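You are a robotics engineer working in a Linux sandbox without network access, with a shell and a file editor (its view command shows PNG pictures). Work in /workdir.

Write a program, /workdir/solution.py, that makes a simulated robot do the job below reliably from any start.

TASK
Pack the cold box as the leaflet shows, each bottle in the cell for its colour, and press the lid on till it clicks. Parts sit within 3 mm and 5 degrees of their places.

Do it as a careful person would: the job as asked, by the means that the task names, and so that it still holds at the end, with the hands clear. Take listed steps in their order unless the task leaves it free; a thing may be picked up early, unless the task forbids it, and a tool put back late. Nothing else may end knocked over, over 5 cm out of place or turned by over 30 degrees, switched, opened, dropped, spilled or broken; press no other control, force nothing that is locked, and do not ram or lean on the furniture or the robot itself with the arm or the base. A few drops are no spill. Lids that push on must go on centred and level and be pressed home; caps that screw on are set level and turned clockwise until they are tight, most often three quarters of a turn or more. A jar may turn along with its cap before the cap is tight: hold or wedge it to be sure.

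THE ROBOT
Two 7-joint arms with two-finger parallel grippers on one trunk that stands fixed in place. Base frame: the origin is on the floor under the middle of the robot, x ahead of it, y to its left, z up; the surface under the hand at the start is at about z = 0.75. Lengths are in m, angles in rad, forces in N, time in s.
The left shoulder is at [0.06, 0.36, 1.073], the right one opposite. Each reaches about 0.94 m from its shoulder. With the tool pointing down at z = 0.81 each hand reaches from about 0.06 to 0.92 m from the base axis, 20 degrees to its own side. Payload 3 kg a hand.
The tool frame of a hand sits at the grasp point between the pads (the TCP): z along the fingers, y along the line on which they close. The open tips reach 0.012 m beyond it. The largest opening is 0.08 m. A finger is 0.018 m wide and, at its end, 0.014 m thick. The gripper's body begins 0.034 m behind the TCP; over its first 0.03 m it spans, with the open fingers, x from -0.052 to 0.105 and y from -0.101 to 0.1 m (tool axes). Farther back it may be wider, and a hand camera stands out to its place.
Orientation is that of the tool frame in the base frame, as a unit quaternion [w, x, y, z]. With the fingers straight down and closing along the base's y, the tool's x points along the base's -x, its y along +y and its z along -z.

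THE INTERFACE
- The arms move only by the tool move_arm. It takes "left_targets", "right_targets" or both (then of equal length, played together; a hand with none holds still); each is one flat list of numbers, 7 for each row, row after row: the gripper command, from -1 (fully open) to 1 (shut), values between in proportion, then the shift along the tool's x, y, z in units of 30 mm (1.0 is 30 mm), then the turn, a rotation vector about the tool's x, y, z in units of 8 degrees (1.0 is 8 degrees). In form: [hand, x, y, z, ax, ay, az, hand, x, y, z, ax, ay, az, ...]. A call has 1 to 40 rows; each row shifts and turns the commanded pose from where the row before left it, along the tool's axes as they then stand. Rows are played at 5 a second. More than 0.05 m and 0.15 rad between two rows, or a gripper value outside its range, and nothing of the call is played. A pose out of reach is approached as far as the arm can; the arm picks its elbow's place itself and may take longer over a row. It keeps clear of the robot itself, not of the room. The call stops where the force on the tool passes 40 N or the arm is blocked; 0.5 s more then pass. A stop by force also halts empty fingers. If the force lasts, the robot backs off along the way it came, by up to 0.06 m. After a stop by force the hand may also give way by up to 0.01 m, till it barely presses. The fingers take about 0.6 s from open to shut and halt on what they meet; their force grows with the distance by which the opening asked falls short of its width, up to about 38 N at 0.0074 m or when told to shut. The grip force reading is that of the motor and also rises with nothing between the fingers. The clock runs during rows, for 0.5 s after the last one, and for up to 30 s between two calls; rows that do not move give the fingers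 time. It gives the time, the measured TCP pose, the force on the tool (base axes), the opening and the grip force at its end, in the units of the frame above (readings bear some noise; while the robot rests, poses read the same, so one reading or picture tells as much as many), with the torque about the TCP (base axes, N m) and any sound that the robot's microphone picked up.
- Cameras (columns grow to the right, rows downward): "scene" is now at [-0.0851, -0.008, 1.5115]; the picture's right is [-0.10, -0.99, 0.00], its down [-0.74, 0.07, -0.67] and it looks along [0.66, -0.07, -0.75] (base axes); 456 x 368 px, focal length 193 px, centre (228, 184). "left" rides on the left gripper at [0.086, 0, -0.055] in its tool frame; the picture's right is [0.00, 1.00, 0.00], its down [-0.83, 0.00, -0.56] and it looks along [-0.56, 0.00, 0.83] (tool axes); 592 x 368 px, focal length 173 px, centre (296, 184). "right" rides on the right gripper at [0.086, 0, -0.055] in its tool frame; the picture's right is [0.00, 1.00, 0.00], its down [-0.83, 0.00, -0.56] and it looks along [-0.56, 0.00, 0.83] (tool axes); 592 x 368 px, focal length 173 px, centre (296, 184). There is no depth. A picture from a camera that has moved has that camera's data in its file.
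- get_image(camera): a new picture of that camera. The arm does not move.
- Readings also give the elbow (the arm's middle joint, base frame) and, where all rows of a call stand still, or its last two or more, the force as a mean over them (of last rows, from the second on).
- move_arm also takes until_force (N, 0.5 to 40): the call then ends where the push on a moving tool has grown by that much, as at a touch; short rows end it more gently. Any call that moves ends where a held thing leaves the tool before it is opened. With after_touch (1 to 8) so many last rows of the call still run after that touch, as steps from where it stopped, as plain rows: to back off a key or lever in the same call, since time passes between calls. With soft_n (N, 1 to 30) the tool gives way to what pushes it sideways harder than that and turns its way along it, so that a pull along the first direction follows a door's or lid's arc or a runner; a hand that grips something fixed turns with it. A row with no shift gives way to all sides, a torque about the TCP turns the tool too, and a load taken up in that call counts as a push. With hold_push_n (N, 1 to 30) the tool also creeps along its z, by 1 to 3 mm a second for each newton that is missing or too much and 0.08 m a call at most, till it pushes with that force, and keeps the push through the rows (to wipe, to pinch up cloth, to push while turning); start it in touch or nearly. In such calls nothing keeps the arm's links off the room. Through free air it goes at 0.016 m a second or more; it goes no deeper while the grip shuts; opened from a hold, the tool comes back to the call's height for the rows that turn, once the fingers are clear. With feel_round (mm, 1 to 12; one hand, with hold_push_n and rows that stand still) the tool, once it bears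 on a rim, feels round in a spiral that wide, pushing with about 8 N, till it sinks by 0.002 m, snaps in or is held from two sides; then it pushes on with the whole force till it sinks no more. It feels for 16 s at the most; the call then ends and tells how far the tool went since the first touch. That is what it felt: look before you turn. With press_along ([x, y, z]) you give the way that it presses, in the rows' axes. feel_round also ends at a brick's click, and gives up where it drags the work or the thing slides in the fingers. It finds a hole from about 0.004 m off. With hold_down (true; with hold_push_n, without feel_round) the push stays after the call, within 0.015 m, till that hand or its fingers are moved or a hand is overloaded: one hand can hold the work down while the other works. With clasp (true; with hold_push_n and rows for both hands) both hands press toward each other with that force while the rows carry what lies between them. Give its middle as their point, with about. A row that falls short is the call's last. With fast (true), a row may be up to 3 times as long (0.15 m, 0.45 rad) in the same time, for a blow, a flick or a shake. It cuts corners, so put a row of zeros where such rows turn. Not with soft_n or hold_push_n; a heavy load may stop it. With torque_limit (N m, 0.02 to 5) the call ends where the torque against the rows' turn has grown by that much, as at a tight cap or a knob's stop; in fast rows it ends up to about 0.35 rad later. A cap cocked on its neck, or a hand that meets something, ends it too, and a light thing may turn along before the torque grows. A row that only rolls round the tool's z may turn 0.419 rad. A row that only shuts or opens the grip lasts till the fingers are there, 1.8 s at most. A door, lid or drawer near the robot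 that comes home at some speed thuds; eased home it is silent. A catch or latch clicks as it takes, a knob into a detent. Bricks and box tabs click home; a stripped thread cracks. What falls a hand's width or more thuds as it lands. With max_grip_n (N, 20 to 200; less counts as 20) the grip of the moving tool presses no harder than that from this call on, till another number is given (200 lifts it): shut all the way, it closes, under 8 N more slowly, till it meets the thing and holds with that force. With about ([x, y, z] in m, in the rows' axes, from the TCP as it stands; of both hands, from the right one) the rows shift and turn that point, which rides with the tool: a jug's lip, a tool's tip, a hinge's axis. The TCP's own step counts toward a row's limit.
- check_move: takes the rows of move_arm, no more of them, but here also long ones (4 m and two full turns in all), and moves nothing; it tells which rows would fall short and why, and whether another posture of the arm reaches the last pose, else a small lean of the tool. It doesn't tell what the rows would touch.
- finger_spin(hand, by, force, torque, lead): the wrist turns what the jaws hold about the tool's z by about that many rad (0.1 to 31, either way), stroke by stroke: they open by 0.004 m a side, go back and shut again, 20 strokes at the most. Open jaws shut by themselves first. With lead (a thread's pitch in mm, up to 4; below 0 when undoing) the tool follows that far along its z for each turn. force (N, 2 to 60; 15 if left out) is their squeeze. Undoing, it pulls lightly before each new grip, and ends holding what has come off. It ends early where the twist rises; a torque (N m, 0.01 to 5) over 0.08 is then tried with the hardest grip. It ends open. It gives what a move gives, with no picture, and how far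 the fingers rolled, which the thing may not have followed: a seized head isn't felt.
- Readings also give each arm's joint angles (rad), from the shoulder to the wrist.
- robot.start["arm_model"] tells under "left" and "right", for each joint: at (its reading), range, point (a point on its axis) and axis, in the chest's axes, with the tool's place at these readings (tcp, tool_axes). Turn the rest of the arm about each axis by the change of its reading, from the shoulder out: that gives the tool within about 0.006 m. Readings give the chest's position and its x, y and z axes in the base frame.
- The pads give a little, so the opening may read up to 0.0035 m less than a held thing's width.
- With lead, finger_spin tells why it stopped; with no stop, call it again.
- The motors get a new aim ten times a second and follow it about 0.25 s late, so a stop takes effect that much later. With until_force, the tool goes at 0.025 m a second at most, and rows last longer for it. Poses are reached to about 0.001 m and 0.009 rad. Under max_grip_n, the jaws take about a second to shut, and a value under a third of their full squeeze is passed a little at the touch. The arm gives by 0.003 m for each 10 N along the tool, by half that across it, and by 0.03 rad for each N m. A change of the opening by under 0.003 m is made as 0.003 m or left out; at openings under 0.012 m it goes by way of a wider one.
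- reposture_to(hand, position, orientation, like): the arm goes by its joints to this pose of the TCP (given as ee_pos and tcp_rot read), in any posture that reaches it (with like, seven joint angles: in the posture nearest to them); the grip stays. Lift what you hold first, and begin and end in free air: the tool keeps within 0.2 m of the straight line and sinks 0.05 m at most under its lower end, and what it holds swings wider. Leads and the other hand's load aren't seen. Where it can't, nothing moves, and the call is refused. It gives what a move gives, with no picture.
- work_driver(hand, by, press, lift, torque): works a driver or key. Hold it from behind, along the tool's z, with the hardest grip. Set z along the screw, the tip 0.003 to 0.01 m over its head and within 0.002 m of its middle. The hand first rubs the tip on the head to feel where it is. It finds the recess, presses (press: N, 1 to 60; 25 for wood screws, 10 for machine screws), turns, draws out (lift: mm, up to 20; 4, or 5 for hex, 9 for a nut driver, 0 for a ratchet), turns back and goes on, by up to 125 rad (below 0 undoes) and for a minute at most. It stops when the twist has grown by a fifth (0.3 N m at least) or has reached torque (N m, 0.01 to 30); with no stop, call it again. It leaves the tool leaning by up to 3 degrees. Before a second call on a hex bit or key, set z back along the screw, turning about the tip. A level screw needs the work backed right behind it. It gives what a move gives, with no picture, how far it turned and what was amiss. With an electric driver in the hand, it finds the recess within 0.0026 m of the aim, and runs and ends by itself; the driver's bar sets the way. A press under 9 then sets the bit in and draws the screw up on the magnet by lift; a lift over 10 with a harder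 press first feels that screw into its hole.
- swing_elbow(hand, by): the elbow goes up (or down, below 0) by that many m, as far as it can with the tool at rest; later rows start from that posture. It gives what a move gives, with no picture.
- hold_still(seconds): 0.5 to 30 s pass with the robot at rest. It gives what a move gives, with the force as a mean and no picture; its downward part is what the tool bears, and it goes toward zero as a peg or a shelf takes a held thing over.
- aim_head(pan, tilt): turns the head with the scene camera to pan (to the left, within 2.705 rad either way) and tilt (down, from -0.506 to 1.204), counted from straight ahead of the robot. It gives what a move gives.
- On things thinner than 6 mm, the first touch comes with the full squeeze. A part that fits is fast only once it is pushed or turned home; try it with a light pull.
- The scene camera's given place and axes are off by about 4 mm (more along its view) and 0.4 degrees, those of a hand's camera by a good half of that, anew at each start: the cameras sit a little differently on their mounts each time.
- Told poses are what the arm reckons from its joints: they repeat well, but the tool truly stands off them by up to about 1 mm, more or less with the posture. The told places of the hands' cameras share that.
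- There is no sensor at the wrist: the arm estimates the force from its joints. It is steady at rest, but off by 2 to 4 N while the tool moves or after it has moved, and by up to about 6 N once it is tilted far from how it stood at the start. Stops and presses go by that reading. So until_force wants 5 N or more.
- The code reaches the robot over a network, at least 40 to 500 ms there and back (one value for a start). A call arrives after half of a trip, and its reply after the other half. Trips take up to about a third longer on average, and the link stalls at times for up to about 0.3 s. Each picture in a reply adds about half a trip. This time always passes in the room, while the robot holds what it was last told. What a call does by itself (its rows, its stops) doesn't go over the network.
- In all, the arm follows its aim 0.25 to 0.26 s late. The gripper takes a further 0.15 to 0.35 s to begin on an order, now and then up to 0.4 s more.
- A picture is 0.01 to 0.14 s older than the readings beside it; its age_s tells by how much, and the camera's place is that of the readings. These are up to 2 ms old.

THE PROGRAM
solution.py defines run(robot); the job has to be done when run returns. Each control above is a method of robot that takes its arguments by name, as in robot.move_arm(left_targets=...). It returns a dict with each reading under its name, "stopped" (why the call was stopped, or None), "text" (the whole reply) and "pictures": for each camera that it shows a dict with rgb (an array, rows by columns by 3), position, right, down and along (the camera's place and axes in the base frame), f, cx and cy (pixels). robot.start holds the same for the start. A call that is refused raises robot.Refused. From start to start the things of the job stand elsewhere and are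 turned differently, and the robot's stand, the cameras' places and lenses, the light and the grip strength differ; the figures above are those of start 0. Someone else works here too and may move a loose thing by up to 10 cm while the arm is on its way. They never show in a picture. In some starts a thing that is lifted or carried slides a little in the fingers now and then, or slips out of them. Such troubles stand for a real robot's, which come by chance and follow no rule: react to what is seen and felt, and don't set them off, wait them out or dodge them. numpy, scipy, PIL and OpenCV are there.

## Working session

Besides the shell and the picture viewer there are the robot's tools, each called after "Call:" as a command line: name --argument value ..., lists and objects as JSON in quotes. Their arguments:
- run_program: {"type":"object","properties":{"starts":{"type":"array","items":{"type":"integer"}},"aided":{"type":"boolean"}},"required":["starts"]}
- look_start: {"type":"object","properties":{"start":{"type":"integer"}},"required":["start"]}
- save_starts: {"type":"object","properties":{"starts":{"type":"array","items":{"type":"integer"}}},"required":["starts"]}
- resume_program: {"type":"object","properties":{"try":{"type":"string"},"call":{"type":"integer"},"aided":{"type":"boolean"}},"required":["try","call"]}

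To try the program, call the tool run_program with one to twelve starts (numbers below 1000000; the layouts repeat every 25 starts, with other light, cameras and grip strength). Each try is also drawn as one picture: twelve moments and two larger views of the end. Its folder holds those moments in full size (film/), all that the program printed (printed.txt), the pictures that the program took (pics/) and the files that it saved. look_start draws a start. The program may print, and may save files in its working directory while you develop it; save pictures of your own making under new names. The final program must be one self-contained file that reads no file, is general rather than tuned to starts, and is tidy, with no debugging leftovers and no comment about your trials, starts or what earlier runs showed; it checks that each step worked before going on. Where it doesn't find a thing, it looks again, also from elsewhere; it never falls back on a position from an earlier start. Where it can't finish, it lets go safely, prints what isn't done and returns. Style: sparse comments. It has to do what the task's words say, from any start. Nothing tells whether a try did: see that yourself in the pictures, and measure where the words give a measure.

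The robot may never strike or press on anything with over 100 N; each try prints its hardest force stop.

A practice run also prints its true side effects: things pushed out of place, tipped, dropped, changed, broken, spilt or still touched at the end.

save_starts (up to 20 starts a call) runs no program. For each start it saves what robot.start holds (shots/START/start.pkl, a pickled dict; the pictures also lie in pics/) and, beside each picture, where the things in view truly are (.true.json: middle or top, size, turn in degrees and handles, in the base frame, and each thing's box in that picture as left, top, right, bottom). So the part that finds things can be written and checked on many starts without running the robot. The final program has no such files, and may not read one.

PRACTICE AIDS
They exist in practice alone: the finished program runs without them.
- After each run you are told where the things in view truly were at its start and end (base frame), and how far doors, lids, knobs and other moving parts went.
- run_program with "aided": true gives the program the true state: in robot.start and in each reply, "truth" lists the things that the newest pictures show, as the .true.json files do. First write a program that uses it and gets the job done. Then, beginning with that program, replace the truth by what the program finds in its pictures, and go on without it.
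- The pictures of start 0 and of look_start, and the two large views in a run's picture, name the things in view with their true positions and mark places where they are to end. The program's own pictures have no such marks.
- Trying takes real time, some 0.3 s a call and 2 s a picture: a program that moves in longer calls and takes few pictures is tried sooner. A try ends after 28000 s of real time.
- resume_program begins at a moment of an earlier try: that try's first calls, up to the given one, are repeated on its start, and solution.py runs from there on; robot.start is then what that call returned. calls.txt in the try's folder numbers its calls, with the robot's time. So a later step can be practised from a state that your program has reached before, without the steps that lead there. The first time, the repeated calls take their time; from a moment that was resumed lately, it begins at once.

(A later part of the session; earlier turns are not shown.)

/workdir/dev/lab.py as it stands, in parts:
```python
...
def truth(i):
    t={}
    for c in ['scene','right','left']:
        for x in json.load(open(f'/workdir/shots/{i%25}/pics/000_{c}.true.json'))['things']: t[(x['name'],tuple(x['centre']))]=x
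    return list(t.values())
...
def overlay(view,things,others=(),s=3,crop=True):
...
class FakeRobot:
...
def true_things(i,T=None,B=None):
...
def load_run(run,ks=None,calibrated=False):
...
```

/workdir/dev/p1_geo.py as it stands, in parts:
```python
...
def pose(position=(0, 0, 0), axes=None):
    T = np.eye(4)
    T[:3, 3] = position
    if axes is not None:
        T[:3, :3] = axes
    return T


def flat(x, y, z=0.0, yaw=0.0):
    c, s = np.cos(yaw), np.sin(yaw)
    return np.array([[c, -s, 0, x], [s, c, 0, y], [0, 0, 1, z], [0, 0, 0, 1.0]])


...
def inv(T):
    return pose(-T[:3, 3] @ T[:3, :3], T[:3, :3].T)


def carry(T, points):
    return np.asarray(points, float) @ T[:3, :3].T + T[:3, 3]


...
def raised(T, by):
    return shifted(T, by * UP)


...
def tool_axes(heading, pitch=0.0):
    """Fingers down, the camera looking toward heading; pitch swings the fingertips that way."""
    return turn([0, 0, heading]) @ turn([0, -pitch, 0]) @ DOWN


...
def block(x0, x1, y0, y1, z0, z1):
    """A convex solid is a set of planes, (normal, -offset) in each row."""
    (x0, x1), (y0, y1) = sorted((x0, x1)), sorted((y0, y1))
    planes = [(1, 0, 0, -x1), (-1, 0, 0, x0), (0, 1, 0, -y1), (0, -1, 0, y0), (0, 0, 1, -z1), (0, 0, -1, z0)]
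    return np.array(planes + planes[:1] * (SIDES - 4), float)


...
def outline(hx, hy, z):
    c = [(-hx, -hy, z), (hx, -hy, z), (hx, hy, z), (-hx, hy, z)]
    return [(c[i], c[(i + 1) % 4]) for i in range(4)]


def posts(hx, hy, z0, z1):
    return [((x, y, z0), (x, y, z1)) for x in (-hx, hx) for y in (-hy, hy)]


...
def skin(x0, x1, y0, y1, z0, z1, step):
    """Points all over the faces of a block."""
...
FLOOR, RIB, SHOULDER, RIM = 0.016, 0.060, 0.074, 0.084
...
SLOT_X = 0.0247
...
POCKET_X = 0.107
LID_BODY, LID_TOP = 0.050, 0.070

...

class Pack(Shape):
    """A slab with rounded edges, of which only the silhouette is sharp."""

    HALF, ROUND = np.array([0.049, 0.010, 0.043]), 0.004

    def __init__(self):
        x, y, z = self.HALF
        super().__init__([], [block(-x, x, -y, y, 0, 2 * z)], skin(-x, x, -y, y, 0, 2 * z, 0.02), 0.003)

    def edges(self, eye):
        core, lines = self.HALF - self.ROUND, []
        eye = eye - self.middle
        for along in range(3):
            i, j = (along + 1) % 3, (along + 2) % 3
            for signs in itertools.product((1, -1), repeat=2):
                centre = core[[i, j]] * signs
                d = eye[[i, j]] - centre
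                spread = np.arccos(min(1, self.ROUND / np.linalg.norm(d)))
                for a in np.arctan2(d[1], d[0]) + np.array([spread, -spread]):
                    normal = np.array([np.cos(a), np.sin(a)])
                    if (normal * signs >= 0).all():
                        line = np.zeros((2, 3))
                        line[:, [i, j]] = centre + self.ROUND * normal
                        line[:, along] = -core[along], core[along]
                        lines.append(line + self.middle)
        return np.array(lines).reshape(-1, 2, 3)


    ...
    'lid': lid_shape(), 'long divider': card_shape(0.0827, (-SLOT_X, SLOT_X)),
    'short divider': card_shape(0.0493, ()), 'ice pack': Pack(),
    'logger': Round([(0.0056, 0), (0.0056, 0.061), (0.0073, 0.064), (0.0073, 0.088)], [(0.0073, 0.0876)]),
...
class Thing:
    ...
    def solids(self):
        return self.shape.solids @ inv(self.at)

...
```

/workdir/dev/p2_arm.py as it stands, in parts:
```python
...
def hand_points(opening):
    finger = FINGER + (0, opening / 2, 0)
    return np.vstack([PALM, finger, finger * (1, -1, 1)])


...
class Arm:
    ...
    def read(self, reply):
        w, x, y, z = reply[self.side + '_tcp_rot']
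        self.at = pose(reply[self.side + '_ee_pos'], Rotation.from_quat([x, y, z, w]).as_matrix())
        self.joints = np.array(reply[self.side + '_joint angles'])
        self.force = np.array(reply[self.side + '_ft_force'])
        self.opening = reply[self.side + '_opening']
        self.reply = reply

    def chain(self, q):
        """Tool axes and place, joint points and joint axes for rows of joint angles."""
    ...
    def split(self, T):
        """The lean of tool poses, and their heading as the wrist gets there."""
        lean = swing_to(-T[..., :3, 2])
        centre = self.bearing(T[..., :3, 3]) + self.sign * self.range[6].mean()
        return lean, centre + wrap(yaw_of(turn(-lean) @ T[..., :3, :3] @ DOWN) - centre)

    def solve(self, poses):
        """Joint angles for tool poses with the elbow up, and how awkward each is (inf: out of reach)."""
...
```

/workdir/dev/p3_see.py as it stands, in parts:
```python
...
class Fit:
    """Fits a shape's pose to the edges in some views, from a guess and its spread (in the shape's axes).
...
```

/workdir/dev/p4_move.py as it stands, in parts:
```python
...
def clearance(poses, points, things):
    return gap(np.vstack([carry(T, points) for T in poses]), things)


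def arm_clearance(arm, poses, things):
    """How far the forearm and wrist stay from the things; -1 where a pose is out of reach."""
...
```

```bash
cd /workdir; cat > dev/lg.sh <<'E'
#!/bin/bash
# lg.sh RUN PATTERN [FROM]
for d in /workdir/runs/$1; do echo "== $(basename $d)"; sed -n "/${3:-PLAN}/,\$p" $d/log.txt | grep -E "$2" | cut -c1-${W:-150}; done
E
chmod +x dev/lg.sh; dev/lg.sh '013*' 'down|Trouble|STOP|SOUND|press|Error' | awk '{$1="";$2=""; print}' | tr '\n' ';' | sed 's/==/\n==/g; s/ start/\n/g' | cut -c1-1500; echo; python - <<'E'
import numpy as np,glob
for f in sorted(glob.glob('/workdir/runs/013*/off.txt')):
    L=[l.split() for l in open(f)]
    for s in 'lr':
        A=np.array([[float(x) for x in l[1:]] for l in L if l[0]==s])
        if len(A)>5: print(f[14:25],s,len(A),'mean',A[:,4:].mean(0).round(2),'sd',A[:,4:].std(0).round(2),'lag1',np.round([np.corrcoef(A[1:,k],A[:-1,k])[0,1] for k in range(4,10)],1))
E
```

```text
 ;  v16 down [-0.2 0.1 27.5] [0.8 -0.1 0.9] False;  v23 down [0.2 -0.3 17.6] [-1.6 1.0 1.4] False;  v30 down [0.2 -0.1 18.6] [0.4 -0.4 0.1] False;  v36 down [-0.1 0.2 4.6] [-2.0 -1.0 -1.6] False;  v40 down [0.8 0.0 5.4] [0.8 -0.3 -0.6] False;  v44 down [0.7 0.1 -0.7] [-1.5 0.3 6.0] False;  v48 down [-0.2 0.1 5.2] [-1.0 0.0 0.5] True;  v49 down [1.0 0.4 2.1] [-0.3 0.0 1.6] True;  v49 SOUND heard snap;  v49 press 0.224 [-10.2 0.3 25.6] , 0.545, 2.567, 0.333, 1.134, -0.286]; ;  v16 down [-0.5 -0.7 27.4] [-0.2 -1.4 1.5] False;  v23 down [0.8 -0.0 18.4] [-1.2 -1.9 2.2] False;  v30 down [-0.8 -0.4 18.8] [-0.6 -0.5 0.2] False;  v36 down [-0.4 0.7 4.8] [0.3 -3.9 1.0] False;  v40 down [-0.0 0.0 4.7] [-2.2 -1.0 -0.4] False;  v44 down [0.8 -0.3 -0.2] [-0.5 -1.1 0.9] False;  grip on the {name}');  grip on the lid; ;  v16 down [-0.0 -0.6 28.5] [-1.0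 -0.1 3.1] False;  v23 down [0.1 -0.6 18.6] [-1.5 0.8 1.2] False;  v30 down [0.8 0.3 18.5] [-0.7 -0.9 2.9] False;  v36 down [0.9 0.3 5.6] [-0.5 1.7 0.9] False;  v40 down [0.1 1.2 5.1] [-0.6 -0.8 0.6] False;  v44 down [0.2 0.5 -0.9] [-0.4 -0.7 3.5] False;  v48 down [-1.3 -0.2 4.6] [-0.5 -0.7 3.3] True;  v49 down [-0.2 0.0 12.1] [-0.2 0.9 2.0] True;  v50 down [-0.2 -0.3 5.5] [1.2 2.2 3.8] True;  v51 down [-1.1 -0.3 4.8] [0.1 0.3 4.1] True;  {thing.name} does not go in');  lid does not go in; ;  v19 down [0.4 -0.1 28.1] [0.1 -0.1 -0.5] False;  v26 down [-0.1 -0.7 18.8] [-0.4 0.4 -0.1] False;  v33 down [-0.1 0.1 18.7] [-1.4 1.5 0.2] False;  {arm.si

013_start10 l 39 mean [-0.17 -0.01 -0.78 -0.31  0.28  0.56] sd [0.41 0.45 0.63 3.05 2.56 2.98] lag1 [ 0.1 -0.1  0.5  0.1 -0.1 -0.1]
013_start10 r 37 mean [-0.22 -0.07 -0.29  0.2  -0.23  0.39] sd [0.42 0.53 0.51 2.01 2.74 2.68] lag1 [0.3 0.1 0.1 0.  0.2 0.2]
013_start11 l 40 mean [ 0.01  0.23 -0.22 -0.33  0.14  1.21] sd [0.49 0.68 0.68 2.7  2.5  3.16] lag1 [ 0.4  0.4 -0.2  0.1  0.2  0.1]
013_start11 r 26 mean [ 0.06 -0.13 -0.   -0.13 -0.11 -1.49] sd [0.51 0.65 0.43 2.08 2.57 2.47] lag1 [ 0.2  0.1  0.3 -0.2  0.   0.1]
013_start12 l 56 mean [ 0.14  0.25  0.1  -0.01  0.13 -0.13] sd [0.5  0.52 1.03 3.   2.4  3.1 ] lag1 [ 0.1 -0.   0.1  0.   0.1  0. ]
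013_start12 r 17 mean [ 0.09  0.01 -0.41  0.07  0.44 -0.02] sd [0.38 0.57 0.67 2.37 2.6  1.97] lag1 [ 0.2  0.3 -0.5 -0.1 -0.4  0.1]
013_start14 l 10 mean [ 0.43  0.19 -0.47  0.86  0.05  0.34] sd [0.79 0.64 0.63 3.5  3.21 3.44] lag1 [ 0.3  0.1  0.3 -0.8  0.1  0.2]
013_start14 r 39 mean [-0.03 -0.07 -0.05  0.27 -0.02  0.12] sd [0.38 0.34 0.54 2.5  3.   3.37] lag1 [ 0.  -0.   0.3 -0.   0.2 -0.1]
013_start3/ l 54 mean [-0.29  0.05 -0.23 -0.17  0.68  0.21] sd [0.44 0.52 0.66 2.74 3.04 3.42] lag1 [0.3 0.2 0.4 0.1 0.1 0.1]
013_start3/ r 17 mean [-0.1   0.19  0.1   0.18  0.35  0.5 ] sd [0.39 0.47 0.43 2.19 2.96 1.9 ] lag1 [-0.2 -0.2  0.2 -0.5  0.2 -0.1]
013_start7/ l 40 mean [-0.28  0.08 -0.3  -0.3   0.41 -0.44] sd [0.55 0.61 1.29 2.92 1.9  2.61] lag1 [ 0.2 -0.1  0.2 -0.3  0.1  0.3]
013_start7/ r 36 mean [-0.16 -0.05 -0.07  0.36  0.04 -0.63] sd [0.38 0.54 0.65 2.11 2.81 2.65] lag1 [0.3 0.2 0.2 0.2 0.  0.2]
```

```bash
cd /workdir; W=170 dev/lg.sh '013_start1[24]' . 'PLAN long' | grep -vE 'KEY|gauge|refit|shut|File|\^\^' | tail -42; W=170 dev/lg.sh '013_start3' . 'PLAN lid';  W=170 dev/lg.sh '013_start10' . 'PLAN lid' | grep -v '^[a-z]' | tail -22; for s in 7 11; do tail -3 runs/013_start$s/log.txt; done
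```

```text
351.8 #158 v45 check logger 0.726 24 [-0.3 1.1 2.0 -5.9 -1.6 0.0] [0.9 0.6 1.3 14.0 22.6 10.0]
351.8 #158 v45    true [0.4 0.8 -0.0] tilt 0 span -0 boxerr [-0.0 -0.3 -0.1 -1.7 0.8 3.8]
351.8 #158 v45 PLAN lid left [-15.0 0.0 68.0] 20 0 1.32
376.5 #169 v48    true [-2.8 0.0 24.0] tilt 0 span 1 boxerr [-0.0 -0.3 -0.1 -1.7 0.8 3.8]
396.9 #175 v48 down [-1.3 -0.2 4.6] [-0.5 -0.7 3.3] True
396.9 #176 v49    true [-2.1 -0.7 4.0] tilt 2 span 8 boxerr [-0.7 0.4 -0.1 -1.7 0.8 3.8]
400.0 #178 v49 down [-0.2 0.0 12.1] [-0.2 0.9 2.0] True
400.0 #179 v50    true [-1.4 0.0 11.0] tilt 3 span 13 boxerr [-0.0 -0.3 -0.1 -1.7 0.8 3.8]
403.6 #181 v50 down [-0.2 -0.3 5.5] [1.2 2.2 3.8] True
403.6 #182 v51    true [-1.4 0.0 5.0] tilt 2 span 9 boxerr [-0.0 -0.3 -0.1 -1.7 0.8 3.8]
407.3 #184 v51 down [-1.1 -0.3 4.8] [0.1 0.3 4.1] True
407.3 #185 v52    true [-2.1 -0.7 4.0] tilt 2 span 8 boxerr [-0.0 -0.3 -0.1 -1.7 0.8 3.8]
407.3 #185 v52 Traceback (most recent call last):
    b.pack('lid', [flat(0, 0, SHOULDER)])
    self.insert(plan, cell)
    raise Trouble(f'the {thing.name} does not go in')
<run_path>.Trouble: the lid does not go in
== 013_start14
 65.3 #34 v15 PLAN long divider right [0.0 0.0 55.0] 0 0.028 0.346
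 91.7 #47 v19    true [-0.7 0.7 50.0] tilt 1 span 1 boxerr [-0.1 -0.3 -0.4 1.3 0.5 1.5]
103.5 #51 v19 down [0.4 -0.1 28.1] [0.1 -0.1 -0.5] False
103.5 #52 v20    true [0.0 0.0 27.0] tilt 1 span 1 boxerr [-0.1 -0.3 -0.4 1.3 0.5 1.5]
111.4 #57 v22 check long divider 0.927 271 [0.1 0.4 0.6 -10.5 7.2 -2.0] [0.3 0.3 0.4 8.1 3.0 1.2]
111.4 #57 v22    true [0.7 0.7 0.0] tilt 0 span -0 boxerr [-0.1 -0.3 -0.4 1.3 0.5 1.5]
111.4 #57 v22 PLAN short divider right [0.0 0.0 52.0] 10 0.019 0.483
132.8 #69 v26    true [-1.4 0.8 74.0] tilt 1 span 1 boxerr [0.3 -1.1 -0.0 2.9 -2.3 1.6]
161.4 #77 v26 down [-0.1 -0.7 18.8] [-0.4 0.4 -0.1] False
161.4 #78 v27    true [-0.7 -1.4 19.0] tilt 0 span 1 boxerr [1.0 -0.4 -0.0 2.9 -2.3 1.6]
169.1 #83 v29 check short divider 0.899 159 [-0.6 -1.5 -0.0 -14.3 4.1 -2.1] [0.5 0.3 0.5 7.2 4.4 2.4]
169.1 #83 v29    true [-0.7 -1.4 -0.0] tilt 0 span -0 boxerr [1.0 -0.4 -0.0 2.9 -2.3 1.6]
169.1 #83 v29 PLAN short divider right [0.0 0.0 52.0] 10 0.019 0.456
189.3 #95 v33    true [-0.0 -0.8 73.0] tilt 1 span 1 boxerr [0.7 -0.1 0.1 3.9 -1.3 1.0]
217.9 #103 v33 down [-0.1 0.1 18.7] [-1.4 1.5 0.2] False
217.9 #104 v34    true [-0.7 -0.0 18.0] tilt 1 span 1 boxerr [0.0 -0.8 0.1 3.9 -1.3 1.0]
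226.6 #109 v36 check short divider 0.965 158 [-0.3 0.3 0.6 -0.9 -0.9 -3.0] [0.4 0.3 0.8 6.7 7.4 2.2]
226.6 #109 v36    true [-0.0 0.7 0.0] tilt 0 span -0 boxerr [0.0 -0.8 0.1 3.9 -1.3 1.0]
226.6 #109 v36 PLAN ice pack left [-18.0 0.0 82.0] 20 0.006 1.78
247.6 #117 v37 sert
    self.travel(arm, tool(0, 0, top + 0.008))
    self.follow(arm, stops)
    raise Trouble(f'the {arm.side} hand did not get through ({stopped or "out of reach"})')
<run_path>.Trouble: the left hand did not get through (out of reach)
== 013_start3
325.7 #158 v45 PLAN lid left [15.0 0.0 68.0] -30 0 2.18
337.9 #161 v46 refit lid 0.919 211 [-1.3 -0.7 0.4 0.3 -0.3 3.0]
343.0 #164 v46 shut 16.2 32.8 [15.6 -0.3 67.7]
348.5 #167 v47 gauge 0.901 220 [-0.2 -0.3 -0.4 -2.6 4.6 -0.7] box 0 0 [0.0 0.0 0.0 0.0 0.0 0.0] 25
350.7 #169 v48 gauge 0.89 220 [-0.1 -0.3 0.1 -2.9 4.7 -0.6] box 0 0 [0.0 0.0 0.0 0.0 0.0 0.0] 25.5
350.7 #169 v48    true [0.7 0.7 23.0] tilt 0 span 2 boxerr [0.4 -0.1 0.1 -4.4 2.3 1.3]
370.0 #175 v48 down [0.4 0.4 2.2] [1.0 -2.4 0.5] True
373.6 #176 v48 KEY heard snap
373.6 #176 v48 SOUND heard snap
373.6 #176 v48 press 0.968 [-1.3 1.2 21.7] 641, 2.562, -0.398, 1.155, 0.337]
right_elbow: [-0.0711, -0.424, 1.3648]
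left joints allow a turn about the tool's z of: [2.269, -4.189]
chest position: [-0.0004, -0.0001, 1.073]
chest axes: [[1.0, 0.0, 0.0006], [0.0, 1.0, -0.0001], [-0.0006, 0.0001, 1.0]]
head pan, tilt: [-0.126, 0.848]
heard: snap
377.3 #179 v49 check lid 0.915 241 [-0.1 0.9 0.4 -1.3 6.2 1.4] [0.3 0.3 0.3 1.7 1.9 1.0]
377.3 #179 v49    true [0.0 -0.0 0.0] tilt 0 span 0 boxerr [-0.3 -2.2 0.1 -4.4 2.3 1.3]
== 013_start10
349.8 #162 v45 PLAN lid left [0.0 0.0 68.0] 0 0 0.312
358.8 #165 v46 refit lid 0.889 242 [1.6 -0.2 0.8 -1.8 -0.1 0.6]
363.9 #168 v46 shut 17.5 22.4 [0.3 -0.3 67.2]
368.9 #171 v47 gauge 0.6 209 [0.3 0.0 0.8 5.2 -2.3 10.9] box 0 0 [0.0 0.0 0.0 0.0 0.0 0.0] 19.8
370.3 #173 v48 gauge 0.802 214 [0.1 -0.0 0.6 -2.4 3.9 -0.4] box 0 0 [0.0 0.0 0.0 0.0 0.0 0.0] 25.5
370.3 #173 v48    true [0.0 1.0 23.0] tilt 1 span 2 boxerr [-0.3 0.9 -0.2 -1.5 4.9 1.5]
386.9 #178 v48 down [-0.2 0.1 5.2] [-1.0 0.0 0.5] True
386.9 #179 v49    true [0.0 -0.0 4.0] tilt 0 span 1 boxerr [-0.3 -0.1 -0.2 -1.5 4.9 1.5]
397.0 #182 v49 down [1.0 0.4 2.1] [-0.3 0.0 1.6] True
400.6 #183 v49 KEY heard snap
400.6 #183 v49 SOUND heard snap
400.6 #183 v49 press 0.224 [-10.2 0.3 25.6] , 0.545, 2.567, 0.333, 1.134, -0.286]
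404.8 #186 v50 check lid 0.885 251 [0.8 -0.0 0.6 -0.8 -5.9 -1.1] [0.3 0.3 0.3 1.6 1.1 1.0]
404.8 #186 v50    true [0.0 -0.0 -0.0] tilt 0 span 0 boxerr [-1.3 -0.1 -0.2 -1.5 4.9 1.5]
    raise Trouble(f'the {thing.name} does not go in')
<run_path>.Trouble: the lid does not go in

    raise Trouble(f'no grip on the {name}')
<run_path>.Trouble: no grip on the lid
```

```bash
cd /workdir/dev; W=170 ./lg.sh '013_start7' 'refit|shut|gauge|true|down|PLAN' 'PLAN lid' | head -9; W=170 ./lg.sh '013_start12' 'refit|shut|gauge' 'PLAN lid'; cat > t5.py <<'E'
from lab import *
ims=[]
for run,k in (('013_start12',48),('013_start3',48),('013_start10',48),('013_start7',48)):
    v=load_run(run,[k+1],True)[0]; c=[t for t in v.things if t.kind=='lid'][0]
    v=load_run(run,[k],True)[0]
    if c.packed: c.at=raised(c.at,0.024)
    ims.append(overlay(v,[c],s=4,crop=False)[200:800,780:1580])
cv2.imwrite('/workdir/v/a.png',np.vstack([np.hstack(ims[:2]),np.hstack(ims[2:])]))
E
python t5.py && echo ok
```

```text
== 013_start7
321.5 #160 v45 PLAN lid left [-15.0 0.0 68.0] 20 0 1.99
330.7 #163 v46 refit lid 0.882 291 [3.6 -0.2 0.3 5.4 1.7 -0.7]
335.4 #166 v46 shut 17 20.8 [-15.6 0.0 67.8]
342.2 #169 v47 gauge 0.748 181 [0.0 0.2 1.1 5.7 -3.5 5.6] box 0 0 [0.0 0.0 0.0 0.0 0.0 0.0] 24.4
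343.3 #171 v48 gauge 0.767 184 [-0.1 0.3 1.7 5.6 -3.3 5.7] box 0 0 [0.0 0.0 0.0 0.0 0.0 0.0] 25.5
343.3 #171 v48    true [-4.2 0.0 22.0] tilt 0 span 1 boxerr [-0.8 -0.4 -0.3 0.6 0.8 1.0]
351.6 #174 v48 down [-1.5 0.7 14.3] [0.5 0.8 4.3] True
351.6 #175 v49    true [-4.2 1.4 13.0] tilt 1 span 6 boxerr [-0.8 -0.4 -0.3 0.6 0.8 1.0]
== 013_start12
361.9 #161 v46 refit lid 0.891 297 [2.9 -0.2 0.9 5.2 1.5 0.5]
368.2 #164 v46 shut 14 44.6 [-14.4 0.0 68.8]
374.8 #167 v47 gauge 0.813 187 [0.1 -0.3 -0.2 -1.6 -1.9 7.1] box 0 0 [0.0 0.0 0.0 0.0 0.0 0.0] 19.6
376.5 #169 v48 gauge 0.847 188 [0.2 -0.0 1.3 -2.8 -2.4 7.2] box 0 0 [0.0 0.0 0.0 0.0 0.0 0.0] 25.2
ok
```

View /workdir/v/a.png

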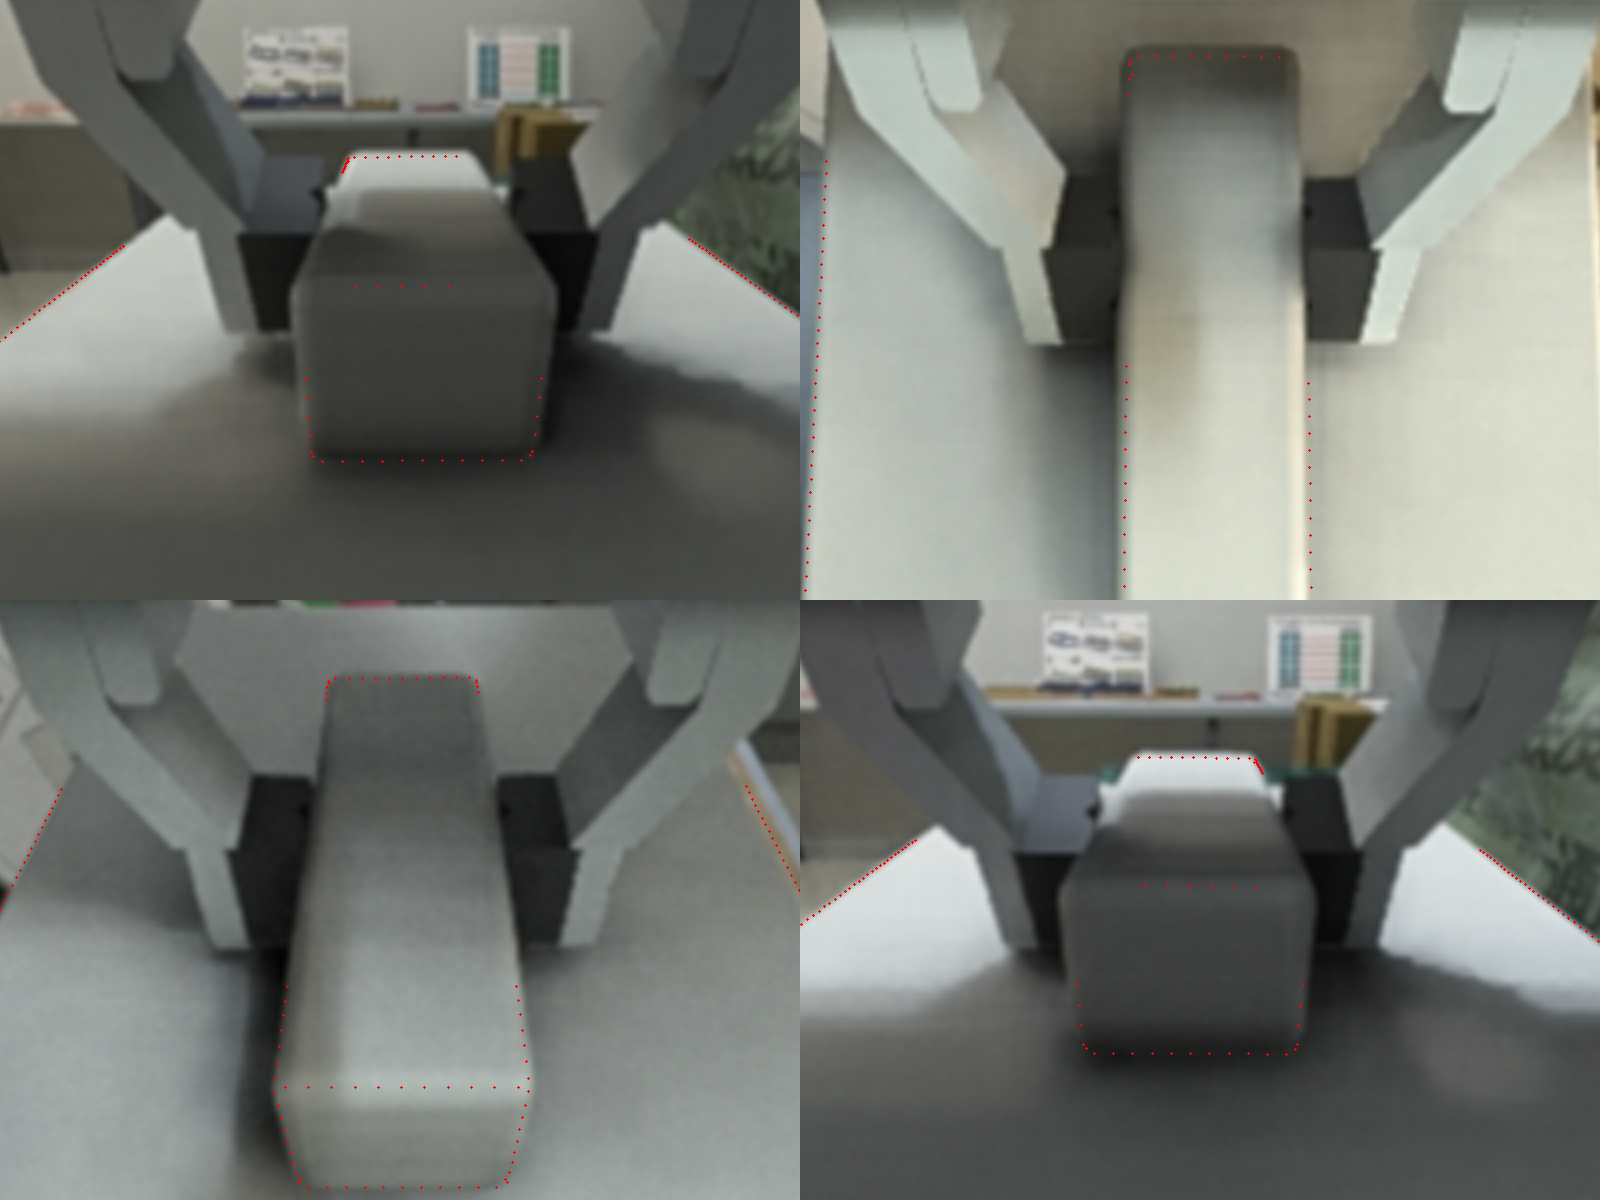

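```bash
cd /workdir/dev; python - <<'E'
s=open('p1_geo.py').read()
a=s.index('class Pack(Shape)'); b=s.index('SLANT = ')
s=s[:a]+'''class Rounded(Shape):
    """A shape with a bar on it whose edges are rounded, so that only its silhouette is sharp."""

    def __init__(self, half, foot, rounding, lines=(), solids=(), hull=()):
        x, y, z = half
        span = (-x, x, -y, y, foot, foot + 2 * z)
        super().__init__(lines, [block(*span), *solids], [*skin(*span, 0.02), *hull], 0.0004)
        self.solids[0, :, 3] += 0.65 * rounding
        self.core, self.centre, self.rounding = np.array(half) - rounding, (0, 0, foot + z), rounding

    def edges(self, eye):
        lines, eye = list(self.lines), eye - self.centre
        for along in range(3):
            i, j = (along + 1) % 3, (along + 2) % 3
            for signs in itertools.product((1, -1), repeat=2):
                corner = self.core[[i, j]] * signs
                d = eye[[i, j]] - corner
                spread = np.arccos(min(1, self.rounding / np.linalg.norm(d)))
                for a in np.arctan2(d[1], d[0]) + np.array([spread, -spread]):
                    normal = np.array([np.cos(a), np.sin(a)])
                    if (normal * signs >= 0).all():
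                        line = np.zeros((2, 3))
                        line[:, [i, j]] = corner + self.rounding * normal
                        line[:, along] = -self.core[along], self.core[along]
                        lines.append(line + self.centre)
        return np.array(lines).reshape(-1, 2, 3)


def lid_shape():
    x, y = 0.1342, 0.0666
    span = (-x, x, -y, y, 0, LID_BODY)
    lines = outline(x, y, 0) + outline(x, y, LID_BODY) + posts(x, y, 0, LID_BODY)
    return Rounded((0.045, 0.013, 0.011), LID_BODY, 0.003, lines, [block(*span)], skin(*span, 0.025))


'''+s[b:]
s=s.replace("'ice pack': Pack(),","'ice pack': Rounded((0.049, 0.010, 0.043), 0, 0.004),")
open('p1_geo.py','w').write(s)
E
cat > t5.py <<'E'
from lab import *
ims=[]
for run,k in (('013_start12',48),('013_start3',48),('013_start10',48),('013_start7',48)):
    v=load_run(run,[k+1],True)[0]; c=[t for t in v.things if t.kind=='lid'][0]
    h=load_run(run,[k-2],True)[0]; l=[t for t in h.things if t.kind=='lid'][0]
    f=Fit(l.shape,l.at,(0.003, 0.003, 0.001, 0.01, 0.01, 0.02),[h],[]); print('hover',f.match,(f.moved*1e3).round(1),(f.doubt*1e3).round(1))
    v=load_run(run,[k],True)[0]
    if c.packed: c.at=raised(c.at,0.024)
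    f=Fit(c.shape,c.at,(.004,.001,.002,.005,.02,.005),[v],jitter=0); c.at=f.at
    t=[t for t in (v.truth['things'] if isinstance(v.truth,dict) else v.truth) if 'lid' in t['name']][0]
    print(run,f.match,(f.moved*1e3).round(1),(f.doubt*1e3).round(1),'truth in fit',(carry(inv(f.at),t['centre'])*1e3).round(1))
    ims.append(overlay(v,[c],s=4,crop=False)[200:800,780:1580])
cv2.imwrite('/workdir/v/a.png',np.vstack([np.hstack(ims[:2]),np.hstack(ims[2:])]))
E
python t5.py && echo ok
```

```text
hover 0.9086504861765485 [ 1.8 -0.3  0.9  8.1  0.5  0.3] [0.4 0.3 0.3 1.5 1.  1. ]
013_start12 0.8869581613832375 [-1.6 -0.3 -0.   2.7  0.5 -0. ] [0.3 0.1 0.  0.9 0.7 1. ] truth in fit [-0.8  0.3 35. ]
hover 0.9556248598165956 [-1.3 -0.8  0.2  2.5 -1.9  3.9] [0.3 0.3 0.4 2.  3.  1.2]
013_start3 0.9426204740330224 [ 1.2  0.8 -0.6 -1.3  1.2 -1.3] [0.1 0.  0.1 1.4 1.  0.6] truth in fit [-1.1 -0.4 35.4]
hover 0.9171428717835501 [ 1.3 -0.2  0.8 -1.6 -0.6  0.9] [0.4 0.3 0.3 1.8 1.1 1.1]
013_start10 0.9174951685705829 [-1.9 -0.1 -0.1  2.4  1.2  0.1] [0.2 0.  0.  0.8 0.7 0.7] truth in fit [ 1.7  0.4 35.6]
hover 0.9320416827348695 [ 1.4 -0.2  0.4  6.  -2.  -1.1] [0.4 0.3 0.3 1.5 1.  1. ]
013_start7 0.8719689542063894 [-5.6  0.3 -0.  -2.9  0.6  0.1] [0.3 0.1 0.  1.1 0.7 1. ] truth in fit [ 1.  -0.6 35.3]
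ok
```

View /workdir/v/a.png

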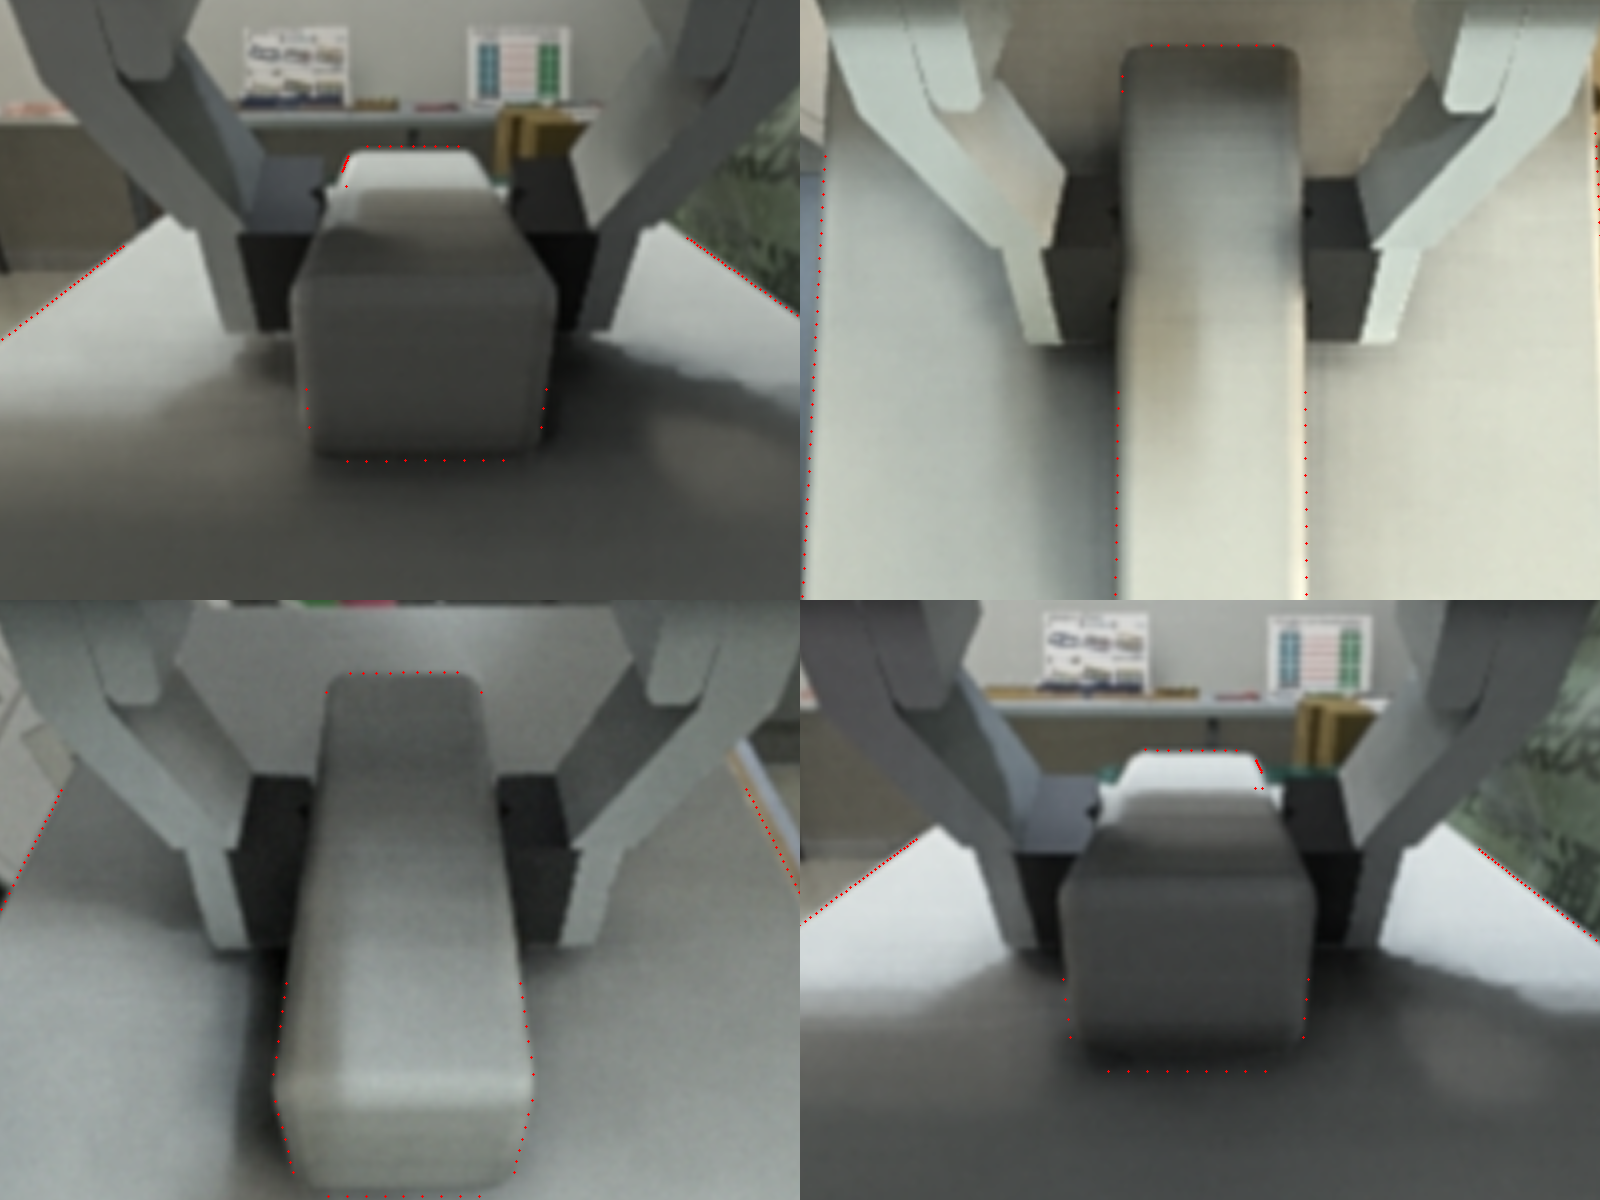

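```bash
cd /workdir; sed -i 's/return Rounded((0.045, 0.013, 0.011), LID_BODY, 0.003,/return Rounded((0.045, 0.013, 0.013), LID_BODY - 0.0042, 0.003,/; s/^LID_BODY, LID_TOP = 0.050, 0.070/LID_BODY, LID_TOP = 0.050, 0.071/' dev/p1_geo.py; tail -9 runs/013_start14/calls.txt; tail -4 runs/013_start14/off.txt; grep -A4 'PLAN ice' runs/013_start14/log.txt | cut -c1-200; cat > solution.py <<'E'
def run(robot):
    print({k: v for k, v in robot.start.items() if k.startswith('left') or k == 'stopped'}); print(robot.start['text'][-900:])
E
```

```text
109 226.8 s get_image
110 229.8 s move_arm
111 240.1 s move_arm
112 240.4 s get_image
113 241.5 s move_arm
114 243.3 s move_arm
115 244.9 s move_arm
116 246.5 s move_arm
117 247.6 s move_arm
r 108 6 0.772 0.902 -0.29 -0.28 -0.43 0.76 -3.27 -0.29
l 111 6 0.679 0.896 -0.22 0.90 0.04 -1.65 -2.76 -1.99
l 113 6 0.677 0.862 -0.24 0.53 0.20 4.44 -2.16 3.26
l 116 6 0.677 0.890 -0.11 0.68 -0.30 -0.85 4.45 3.33
226.6 #109 v36 PLAN ice pack left [-18.0 0.0 82.0] 20 0.006 1.78
229.8 #110 v36 KEY right hand out of reach, approached as far as the arm can row 5 (row 5: the arm is stretched; short by 0.035 m and 0.0 rad)
240.1 #112 v37 refit ice pack 0.897 120 [-2.0 -0.8 -0.6 -6.1 -0.3 -5.2]
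244.9 #115 v37 shut 19.7 33 [-18.0 -0.3 81.5]
247.6 #117 v37 KEY left hand out of reach, approached as far as the arm can row 1 (row 1: the arm would meet the other arm; short by 0.028 m and 0.0 rad)
```

Call:
resume_program --try "013_start14" --call 117

```text
start 14: the program ran to its end; ended at 248 s after 0 calls; force stops 0; side effects: cold ice0 is still touched; picture: runs/014_start14/film.png
truly, at the start (base frame, m): long divider middle [0.708, 0.042, 0.787], turned -135.0 degrees; short divider middle [0.714, 0.127, 0.787], turned -135.0 degrees; short divider middle [0.622, 0.035, 0.787], turned -135.0 degrees; ice pack middle [0.504, -0.129, 0.802], turned -135.0 degrees; ice pack middle [0.448, -0.186, 0.802], turned -135.0 degrees; pink yoghurt bottle middle [0.609, -0.291, 0.805], turned -135.0 degrees; yellow yoghurt bottle middle [0.389, -0.338, 0.771], turned -45.0 degrees; green yoghurt bottle middle [0.614, -0.17, 0.805], turned -99.0 degrees; yellow yoghurt bottle middle [0.682, -0.228, 0.805], turned -132.0 degrees; green yoghurt bottle middle [0.54, -0.37, 0.805], turned 138.0 degrees; pink yoghurt bottle middle [0.509, -0.253, 0.805], turned 126.0 degrees; temperature logger middle [0.575, -0.073, 0.803], turned -135.0 degrees; cold box lid middle [0.948, 0.177, 0.795], turned -12.0 degrees; cold box leaflet middle [0.724, -0.51, 0.883], turned -137.0 degrees; packing board middle [0.73, -0.023, 0.767], turned -135.0 degrees; cold box middle [0.774, -0.067, 0.801], turned -135.0 degrees
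truly, at the end (base frame, m): long divider middle [0.774, -0.066, 0.803], turned -135.0 degrees; short divider middle [0.757, -0.084, 0.803], turned 135.0 degrees; short divider middle [0.791, -0.049, 0.803], turned 135.0 degrees; ice pack middle [0.504, -0.13, 0.863], turned -135.0 degrees; ice pack middle [0.448, -0.186, 0.802], turned -135.0 degrees; pink yoghurt bottle middle [0.609, -0.291, 0.805], turned -135.0 degrees; yellow yoghurt bottle middle [0.389, -0.338, 0.771], turned -45.0 degrees; green yoghurt bottle middle [0.614, -0.17, 0.805], turned -99.0 degrees; yellow yoghurt bottle middle [0.682, -0.228, 0.805], turned -132.0 degrees; green yoghurt bottle middle [0.54, -0.37, 0.805], turned 138.0 degrees; pink yoghurt bottle middle [0.509, -0.253, 0.805], turned 126.0 degrees; temperature logger middle [0.575, -0.073, 0.803], turned -135.0 degrees; cold box lid middle [0.948, 0.177, 0.795], turned -12.0 degrees; cold box middle [0.774, -0.067, 0.801], turned -135.0 degrees; packing board middle [0.73, -0.023, 0.767], turned -135.0 degrees; woven sack middle [1.058, -0.202, 1.122]
{'stopped': None, 'left_ee_pos': [0.5155, -0.1409, 0.9004], 'left_tcp_rot': [-0.064, 0.909, -0.377, -0.163], 'left_ft_force': [-0.7, -0.2, -1.6], 'left_torque': [0.13, -0.13, 0.11], 'left_opening': 0.0197, 'left_finger_force': 32.7, 'left_joint angles': [0.422, 0.923, 0.634, 1.218, -0.436, 1.503, -2.882], 'left_elbow': [0.3071, 0.196, 1.2111], 'left hand out of reach, approached as far as the arm can': 'row 1 (row 1: the arm would meet the other arm; short by 0.028 m and 0.0 rad)', "left joints allow a turn about the tool's z of": [0.0, 0.0]}
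t_tcp_rot: [-0.064, 0.909, -0.377, -0.163]
left_ft_force: [-0.7, -0.2, -1.6]
left_torque: [0.13, -0.13, 0.11]
left_opening: 0.0197
left_finger_force: 32.7
left_joint angles: [0.422, 0.923, 0.634, 1.218, -0.436, 1.503, -2.882]
left_elbow: [0.3071, 0.196, 1.2111]
left hand out of reach, approached as far as the arm can: row 1 (row 1: the arm would meet the other arm; short by 0.028 m and 0.0 rad)
right_ee_pos: [0.7683, -0.0591, 1.0388]
right_tcp_rot: [-0.04, -0.515, 0.856, -0.025]
right_ft_force: [-0.6, -0.1, -1.2]
right_torque: [-0.08, -0.16, 0.07]
right_opening: 0.0117
right_finger_force: 0.1
right_joint angles: [0.356, 1.051, 0.204, 0.504, -0.232, 1.672, -0.634]
right_elbow: [0.349, -0.235, 1.16]
left joints allow a turn about the tool's z of: [0.0, 0.0]
chest position: [-0.0, -0.0001, 1.073]
chest axes: [[1.0, 0.0, 0.0], [0.0, 1.0, 0.0], [0.0, 0.0, 1.0]]
head pan, tilt: [-0.157, 0.824]
```

```bash
cd /workdir/dev; cat > t6.py <<'E'
from lab import *
for i in (1,4):
    r=FakeRobot(i); arms=[Arm(r,'left'),Arm(r,'right')]; W=true_things(i)
    if i==1: print(arms[0].range.round(2).tolist(), arms[1].range.round(2).tolist())
    for t in W:
        if t.kind=='short divider':
            for a in arms:
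              for lean in (-45,-30,0,30,45):
                P=[t.at@flat(0,0,0,s)@pose((0,0,.055),tool_axes(0,np.radians(lean))) for s in (0,np.pi)]
                q,c=a.solve(P); R,p,*_=a.chain(q)
                if np.linalg.norm(t.at[:2,3]-arms[0].shoulder[:2])<.33 and (a.side=='left' or abs(lean)==45): print(i,t.at[:2,3].round(3),a.side,lean,q.round(2).tolist(),c.round(1),np.linalg.norm(p-np.array(P)[:,:3,3],axis=1).round(3))
E
python t6.py
```

```text
[[-2.86, 2.86], [-1.73, 1.73], [-2.86, 2.86], [0.1, 3.04], [-2.86, 2.86], [-0.58, 3.12], [-3.65, 2.08]] [[-2.86, 2.86], [-1.73, 1.73], [-2.86, 2.86], [0.1, 3.04], [-2.86, 2.86], [-0.58, 3.12], [-3.65, 2.08]]
1 [0.365 0.415] left -45 [[0.11, 0.12, 0.0, 2.81, -1.26, 0.83, -0.29], [-0.47, 0.17, 0.0, 2.71, 0.91, 0.93, 0.29]] [0.5 0.2] [0. 0.]
1 [0.365 0.415] left -30 [[-0.07, 0.04, 0.0, 2.86, -1.24, 0.56, -0.47], [-0.32, 0.07, 0.0, 2.81, 0.9, 0.65, 0.42]] [0.6 0.4] [0. 0.]
1 [0.365 0.415] left 0 [[-0.18, 0.0, 0.0, 2.99, 0.0, 0.15, -1.75], [-0.18, 0.0, 0.0, 2.99, 0.0, 0.15, 1.39]] [inf inf] [0. 0.]
1 [0.365 0.415] left 30 [[-0.32, 0.07, 0.0, 2.81, 0.9, 0.65, -2.72], [-0.07, 0.04, 0.0, 2.86, -1.24, 0.56, 2.67]] [0.6 inf] [0. 0.]
1 [0.365 0.415] left 45 [[-0.47, 0.17, 0.0, 2.71, 0.91, 0.93, -2.85], [0.11, 0.12, 0.0, 2.81, -1.26, 0.83, 2.85]] [0.5 inf] [0. 0.]
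1 [0.365 0.415] right -45 [[1.23, 1.08, 0.0, 1.22, 1.23, 0.25, -4.61], [1.35, 2.45, 0.0, 0.6, -2.21, 3.12, -2.38]] [inf inf] [0.    0.574]
1 [0.365 0.415] right 45 [[1.35, 2.45, 0.0, 0.6, -2.21, 3.12, -5.52], [1.23, 1.08, 0.0, 1.22, 1.23, 0.25, -1.46]] [inf 0.7] [0.574 0.   ]
4 [0.315 0.465] left -45 [[-0.08, 0.03, 0.0, 2.95, -1.49, 0.79, -0.23], [-0.68, 0.15, 0.0, 2.75, 0.74, 0.96, 0.23]] [inf 0.2] [0. 0.]
4 [0.315 0.465] left -30 [[-0.31, -0.04, 0.0, 2.97, -1.51, 0.5, -0.42], [-0.54, 0.02, 0.0, 2.87, 0.75, 0.68, 0.34]] [inf 0.4] [0. 0.]
4 [0.315 0.465] left 0 [[-0.39, -0.06, 0.0, 3.09, -0.0, 0.11, -1.96], [-0.39, -0.06, 0.0, 3.09, -0.0, 0.11, 1.18]] [inf inf] [0. 0.]
4 [0.315 0.465] left 30 [[-0.54, 0.02, 0.0, 2.87, 0.75, 0.68, -2.8], [-0.31, -0.04, 0.0, 2.97, -1.51, 0.5, 2.72]] [0.7 inf] [0. 0.]
4 [0.315 0.465] left 45 [[-0.68, 0.15, 0.0, 2.75, 0.74, 0.96, -2.91], [-0.08, 0.03, 0.0, 2.95, -1.49, 0.79, 2.91]] [0.5 inf] [0. 0.]
4 [0.315 0.465] right -45 [[1.31, 1.2, 0.0, 1.04, 0.97, 0.22, -4.29], [1.43, 2.41, 0.0, 0.6, -2.21, 3.18, -2.38]] [inf inf] [0.    0.586]
4 [0.315 0.465] right 45 [[1.43, 2.41, 0.0, 0.6, -2.21, 3.18, -5.52], [1.31, 1.2, 0.0, 1.04, 0.97, 0.22, -1.14]] [inf 0.6] [0.586 0.   ]
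```

```bash
cd /workdir/dev; cat > t6.py <<'E'
from lab import *
for i in (1,4):
    r=FakeRobot(i); arms=[Arm(r,'left'),Arm(r,'right')]; W=true_things(i); a=arms[0]
    t=[t for t in W if t.kind=='short divider'][1]
    for lean in (-45,-40,-30,-20):
        for s in (0,np.pi):
            T=t.at@flat(0,0,0,s)@pose((0,0,.055),tool_axes(0,np.radians(lean)))
            P=[raised(T,h) for h in (0,.05,.09)]; q,c=a.solve(P)
            print(i,lean,s>0,c.round(1),q[:,3].round(2),q[:,5].round(2),'clear %.1f'%(1e3*clearance([T],hand_points(.017),W)),'arm %.0f'%(1e3*arm_clearance(a,P,W)))
E
python t6.py
```

```text
1 -45 False [0.5 0.5 0.5] [2.81 2.87 2.89] [0.83 0.89 0.97] clear 7.0 arm 12
1 -45 True [0.2 0.2 0.2] [2.71 2.75 2.76] [0.93 1.02 1.11] clear 7.0 arm 44
1 -40 False [0.5 0.6 0.6] [2.83 2.89 2.91] [0.74 0.81 0.88] clear 7.0 arm 20
1 -40 True [0.3 0.3 0.3] [2.75 2.78 2.79] [0.84 0.94 1.04] clear 7.0 arm 50
1 -30 False [0.6 inf inf] [2.86 2.93 2.95] [0.56 0.63 0.73] clear 7.0 arm -1000
1 -30 True [0.4 0.4 0.4] [2.81 2.85 2.86] [0.65 0.77 0.88] clear 7.0 arm 50
1 -20 False [0.7 inf inf] [2.89 2.97 2.98] [0.38 0.48 0.61] clear 7.0 arm -1000
1 -20 True [0.5 0.5 0.5] [2.87 2.91 2.91] [0.46 0.6  0.74] clear 7.0 arm 50
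4 -45 False [inf inf inf] [2.95 3.03 3.07] [0.79 0.82 0.89] clear 7.0 arm -1000
4 -45 True [0.2 0.2 0.2] [2.75 2.78 2.78] [0.96 1.08 1.18] clear 7.0 arm 44
4 -40 False [inf inf inf] [2.96 3.04 3.09] [0.69 0.73 0.8 ] clear 7.0 arm -1000
4 -40 True [0.3 0.3 0.3] [2.79 2.82 2.82] [0.87 0.99 1.11] clear 7.0 arm 50
4 -30 False [inf inf inf] [2.97 3.07 3.11] [0.5  0.55 0.66] clear 7.0 arm -1000
4 -30 True [0.4 0.5 0.4] [2.87 2.9  2.9 ] [0.68 0.83 0.96] clear 7.0 arm 50
4 -20 False [inf inf inf] [2.98 3.1  3.13] [0.31 0.4  0.56] clear 7.0 arm -1000
4 -20 True [inf inf inf] [2.95 2.98 2.98] [0.49 0.66 0.81] clear 7.0 arm -1000
```

```bash
cd /workdir/dev; cat > t6.py <<'E'
from lab import *
for i in (4,):
    r=FakeRobot(i); arms=[Arm(r,'left'),Arm(r,'right')]; W=true_things(i); a=arms[0]; B=W[0].at
    [t for t in W if t.kind=='long divider'][0].at=B@flat(0,0,FLOOR)
    for lean in (-40,-30,-20):
        for s in (0,np.pi):
            T=B@flat(SLOT_X,0,FLOOR+.019,np.pi/2+s)@pose((0,0,.055),tool_axes(0,np.radians(lean)))
            P=[raised(T,h) for h in (0,.05,.09)]; q,c=a.solve(P)
            print(i,lean,s>0,c.round(1),q[0].round(2),'clear %.1f'%(1e3*clearance([T],hand_points(.010),W)),'arm %.0f'%(1e3*arm_clearance(a,P,W)))
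E
python t6.py
```

```text
4 -40 False [0. 0. 0.] [-0.21  0.46  0.    2.03 -0.13  1.34 -0.13] clear 3.0 arm -63
4 -40 True [inf inf inf] [-0.23  0.17  0.    2.53  2.59  0.28 -5.92] clear 3.0 arm -1000
4 -30 False [0. 0. 0.] [-0.22  0.36  0.    2.18 -0.12  1.12 -0.14] clear 3.1 arm -30
4 -30 True [inf inf inf] [-0.14  0.2   0.    2.48  2.25  0.09 -5.51] clear 3.1 arm -1000
4 -20 False [0. 0. 0.] [-0.24  0.27  0.    2.32 -0.1   0.9  -0.16] clear 3.6 arm 6
4 -20 True [inf inf inf] [-0.08  0.18  0.    2.6   1.3   0.03 -4.52] clear 3.6 arm -1000
```

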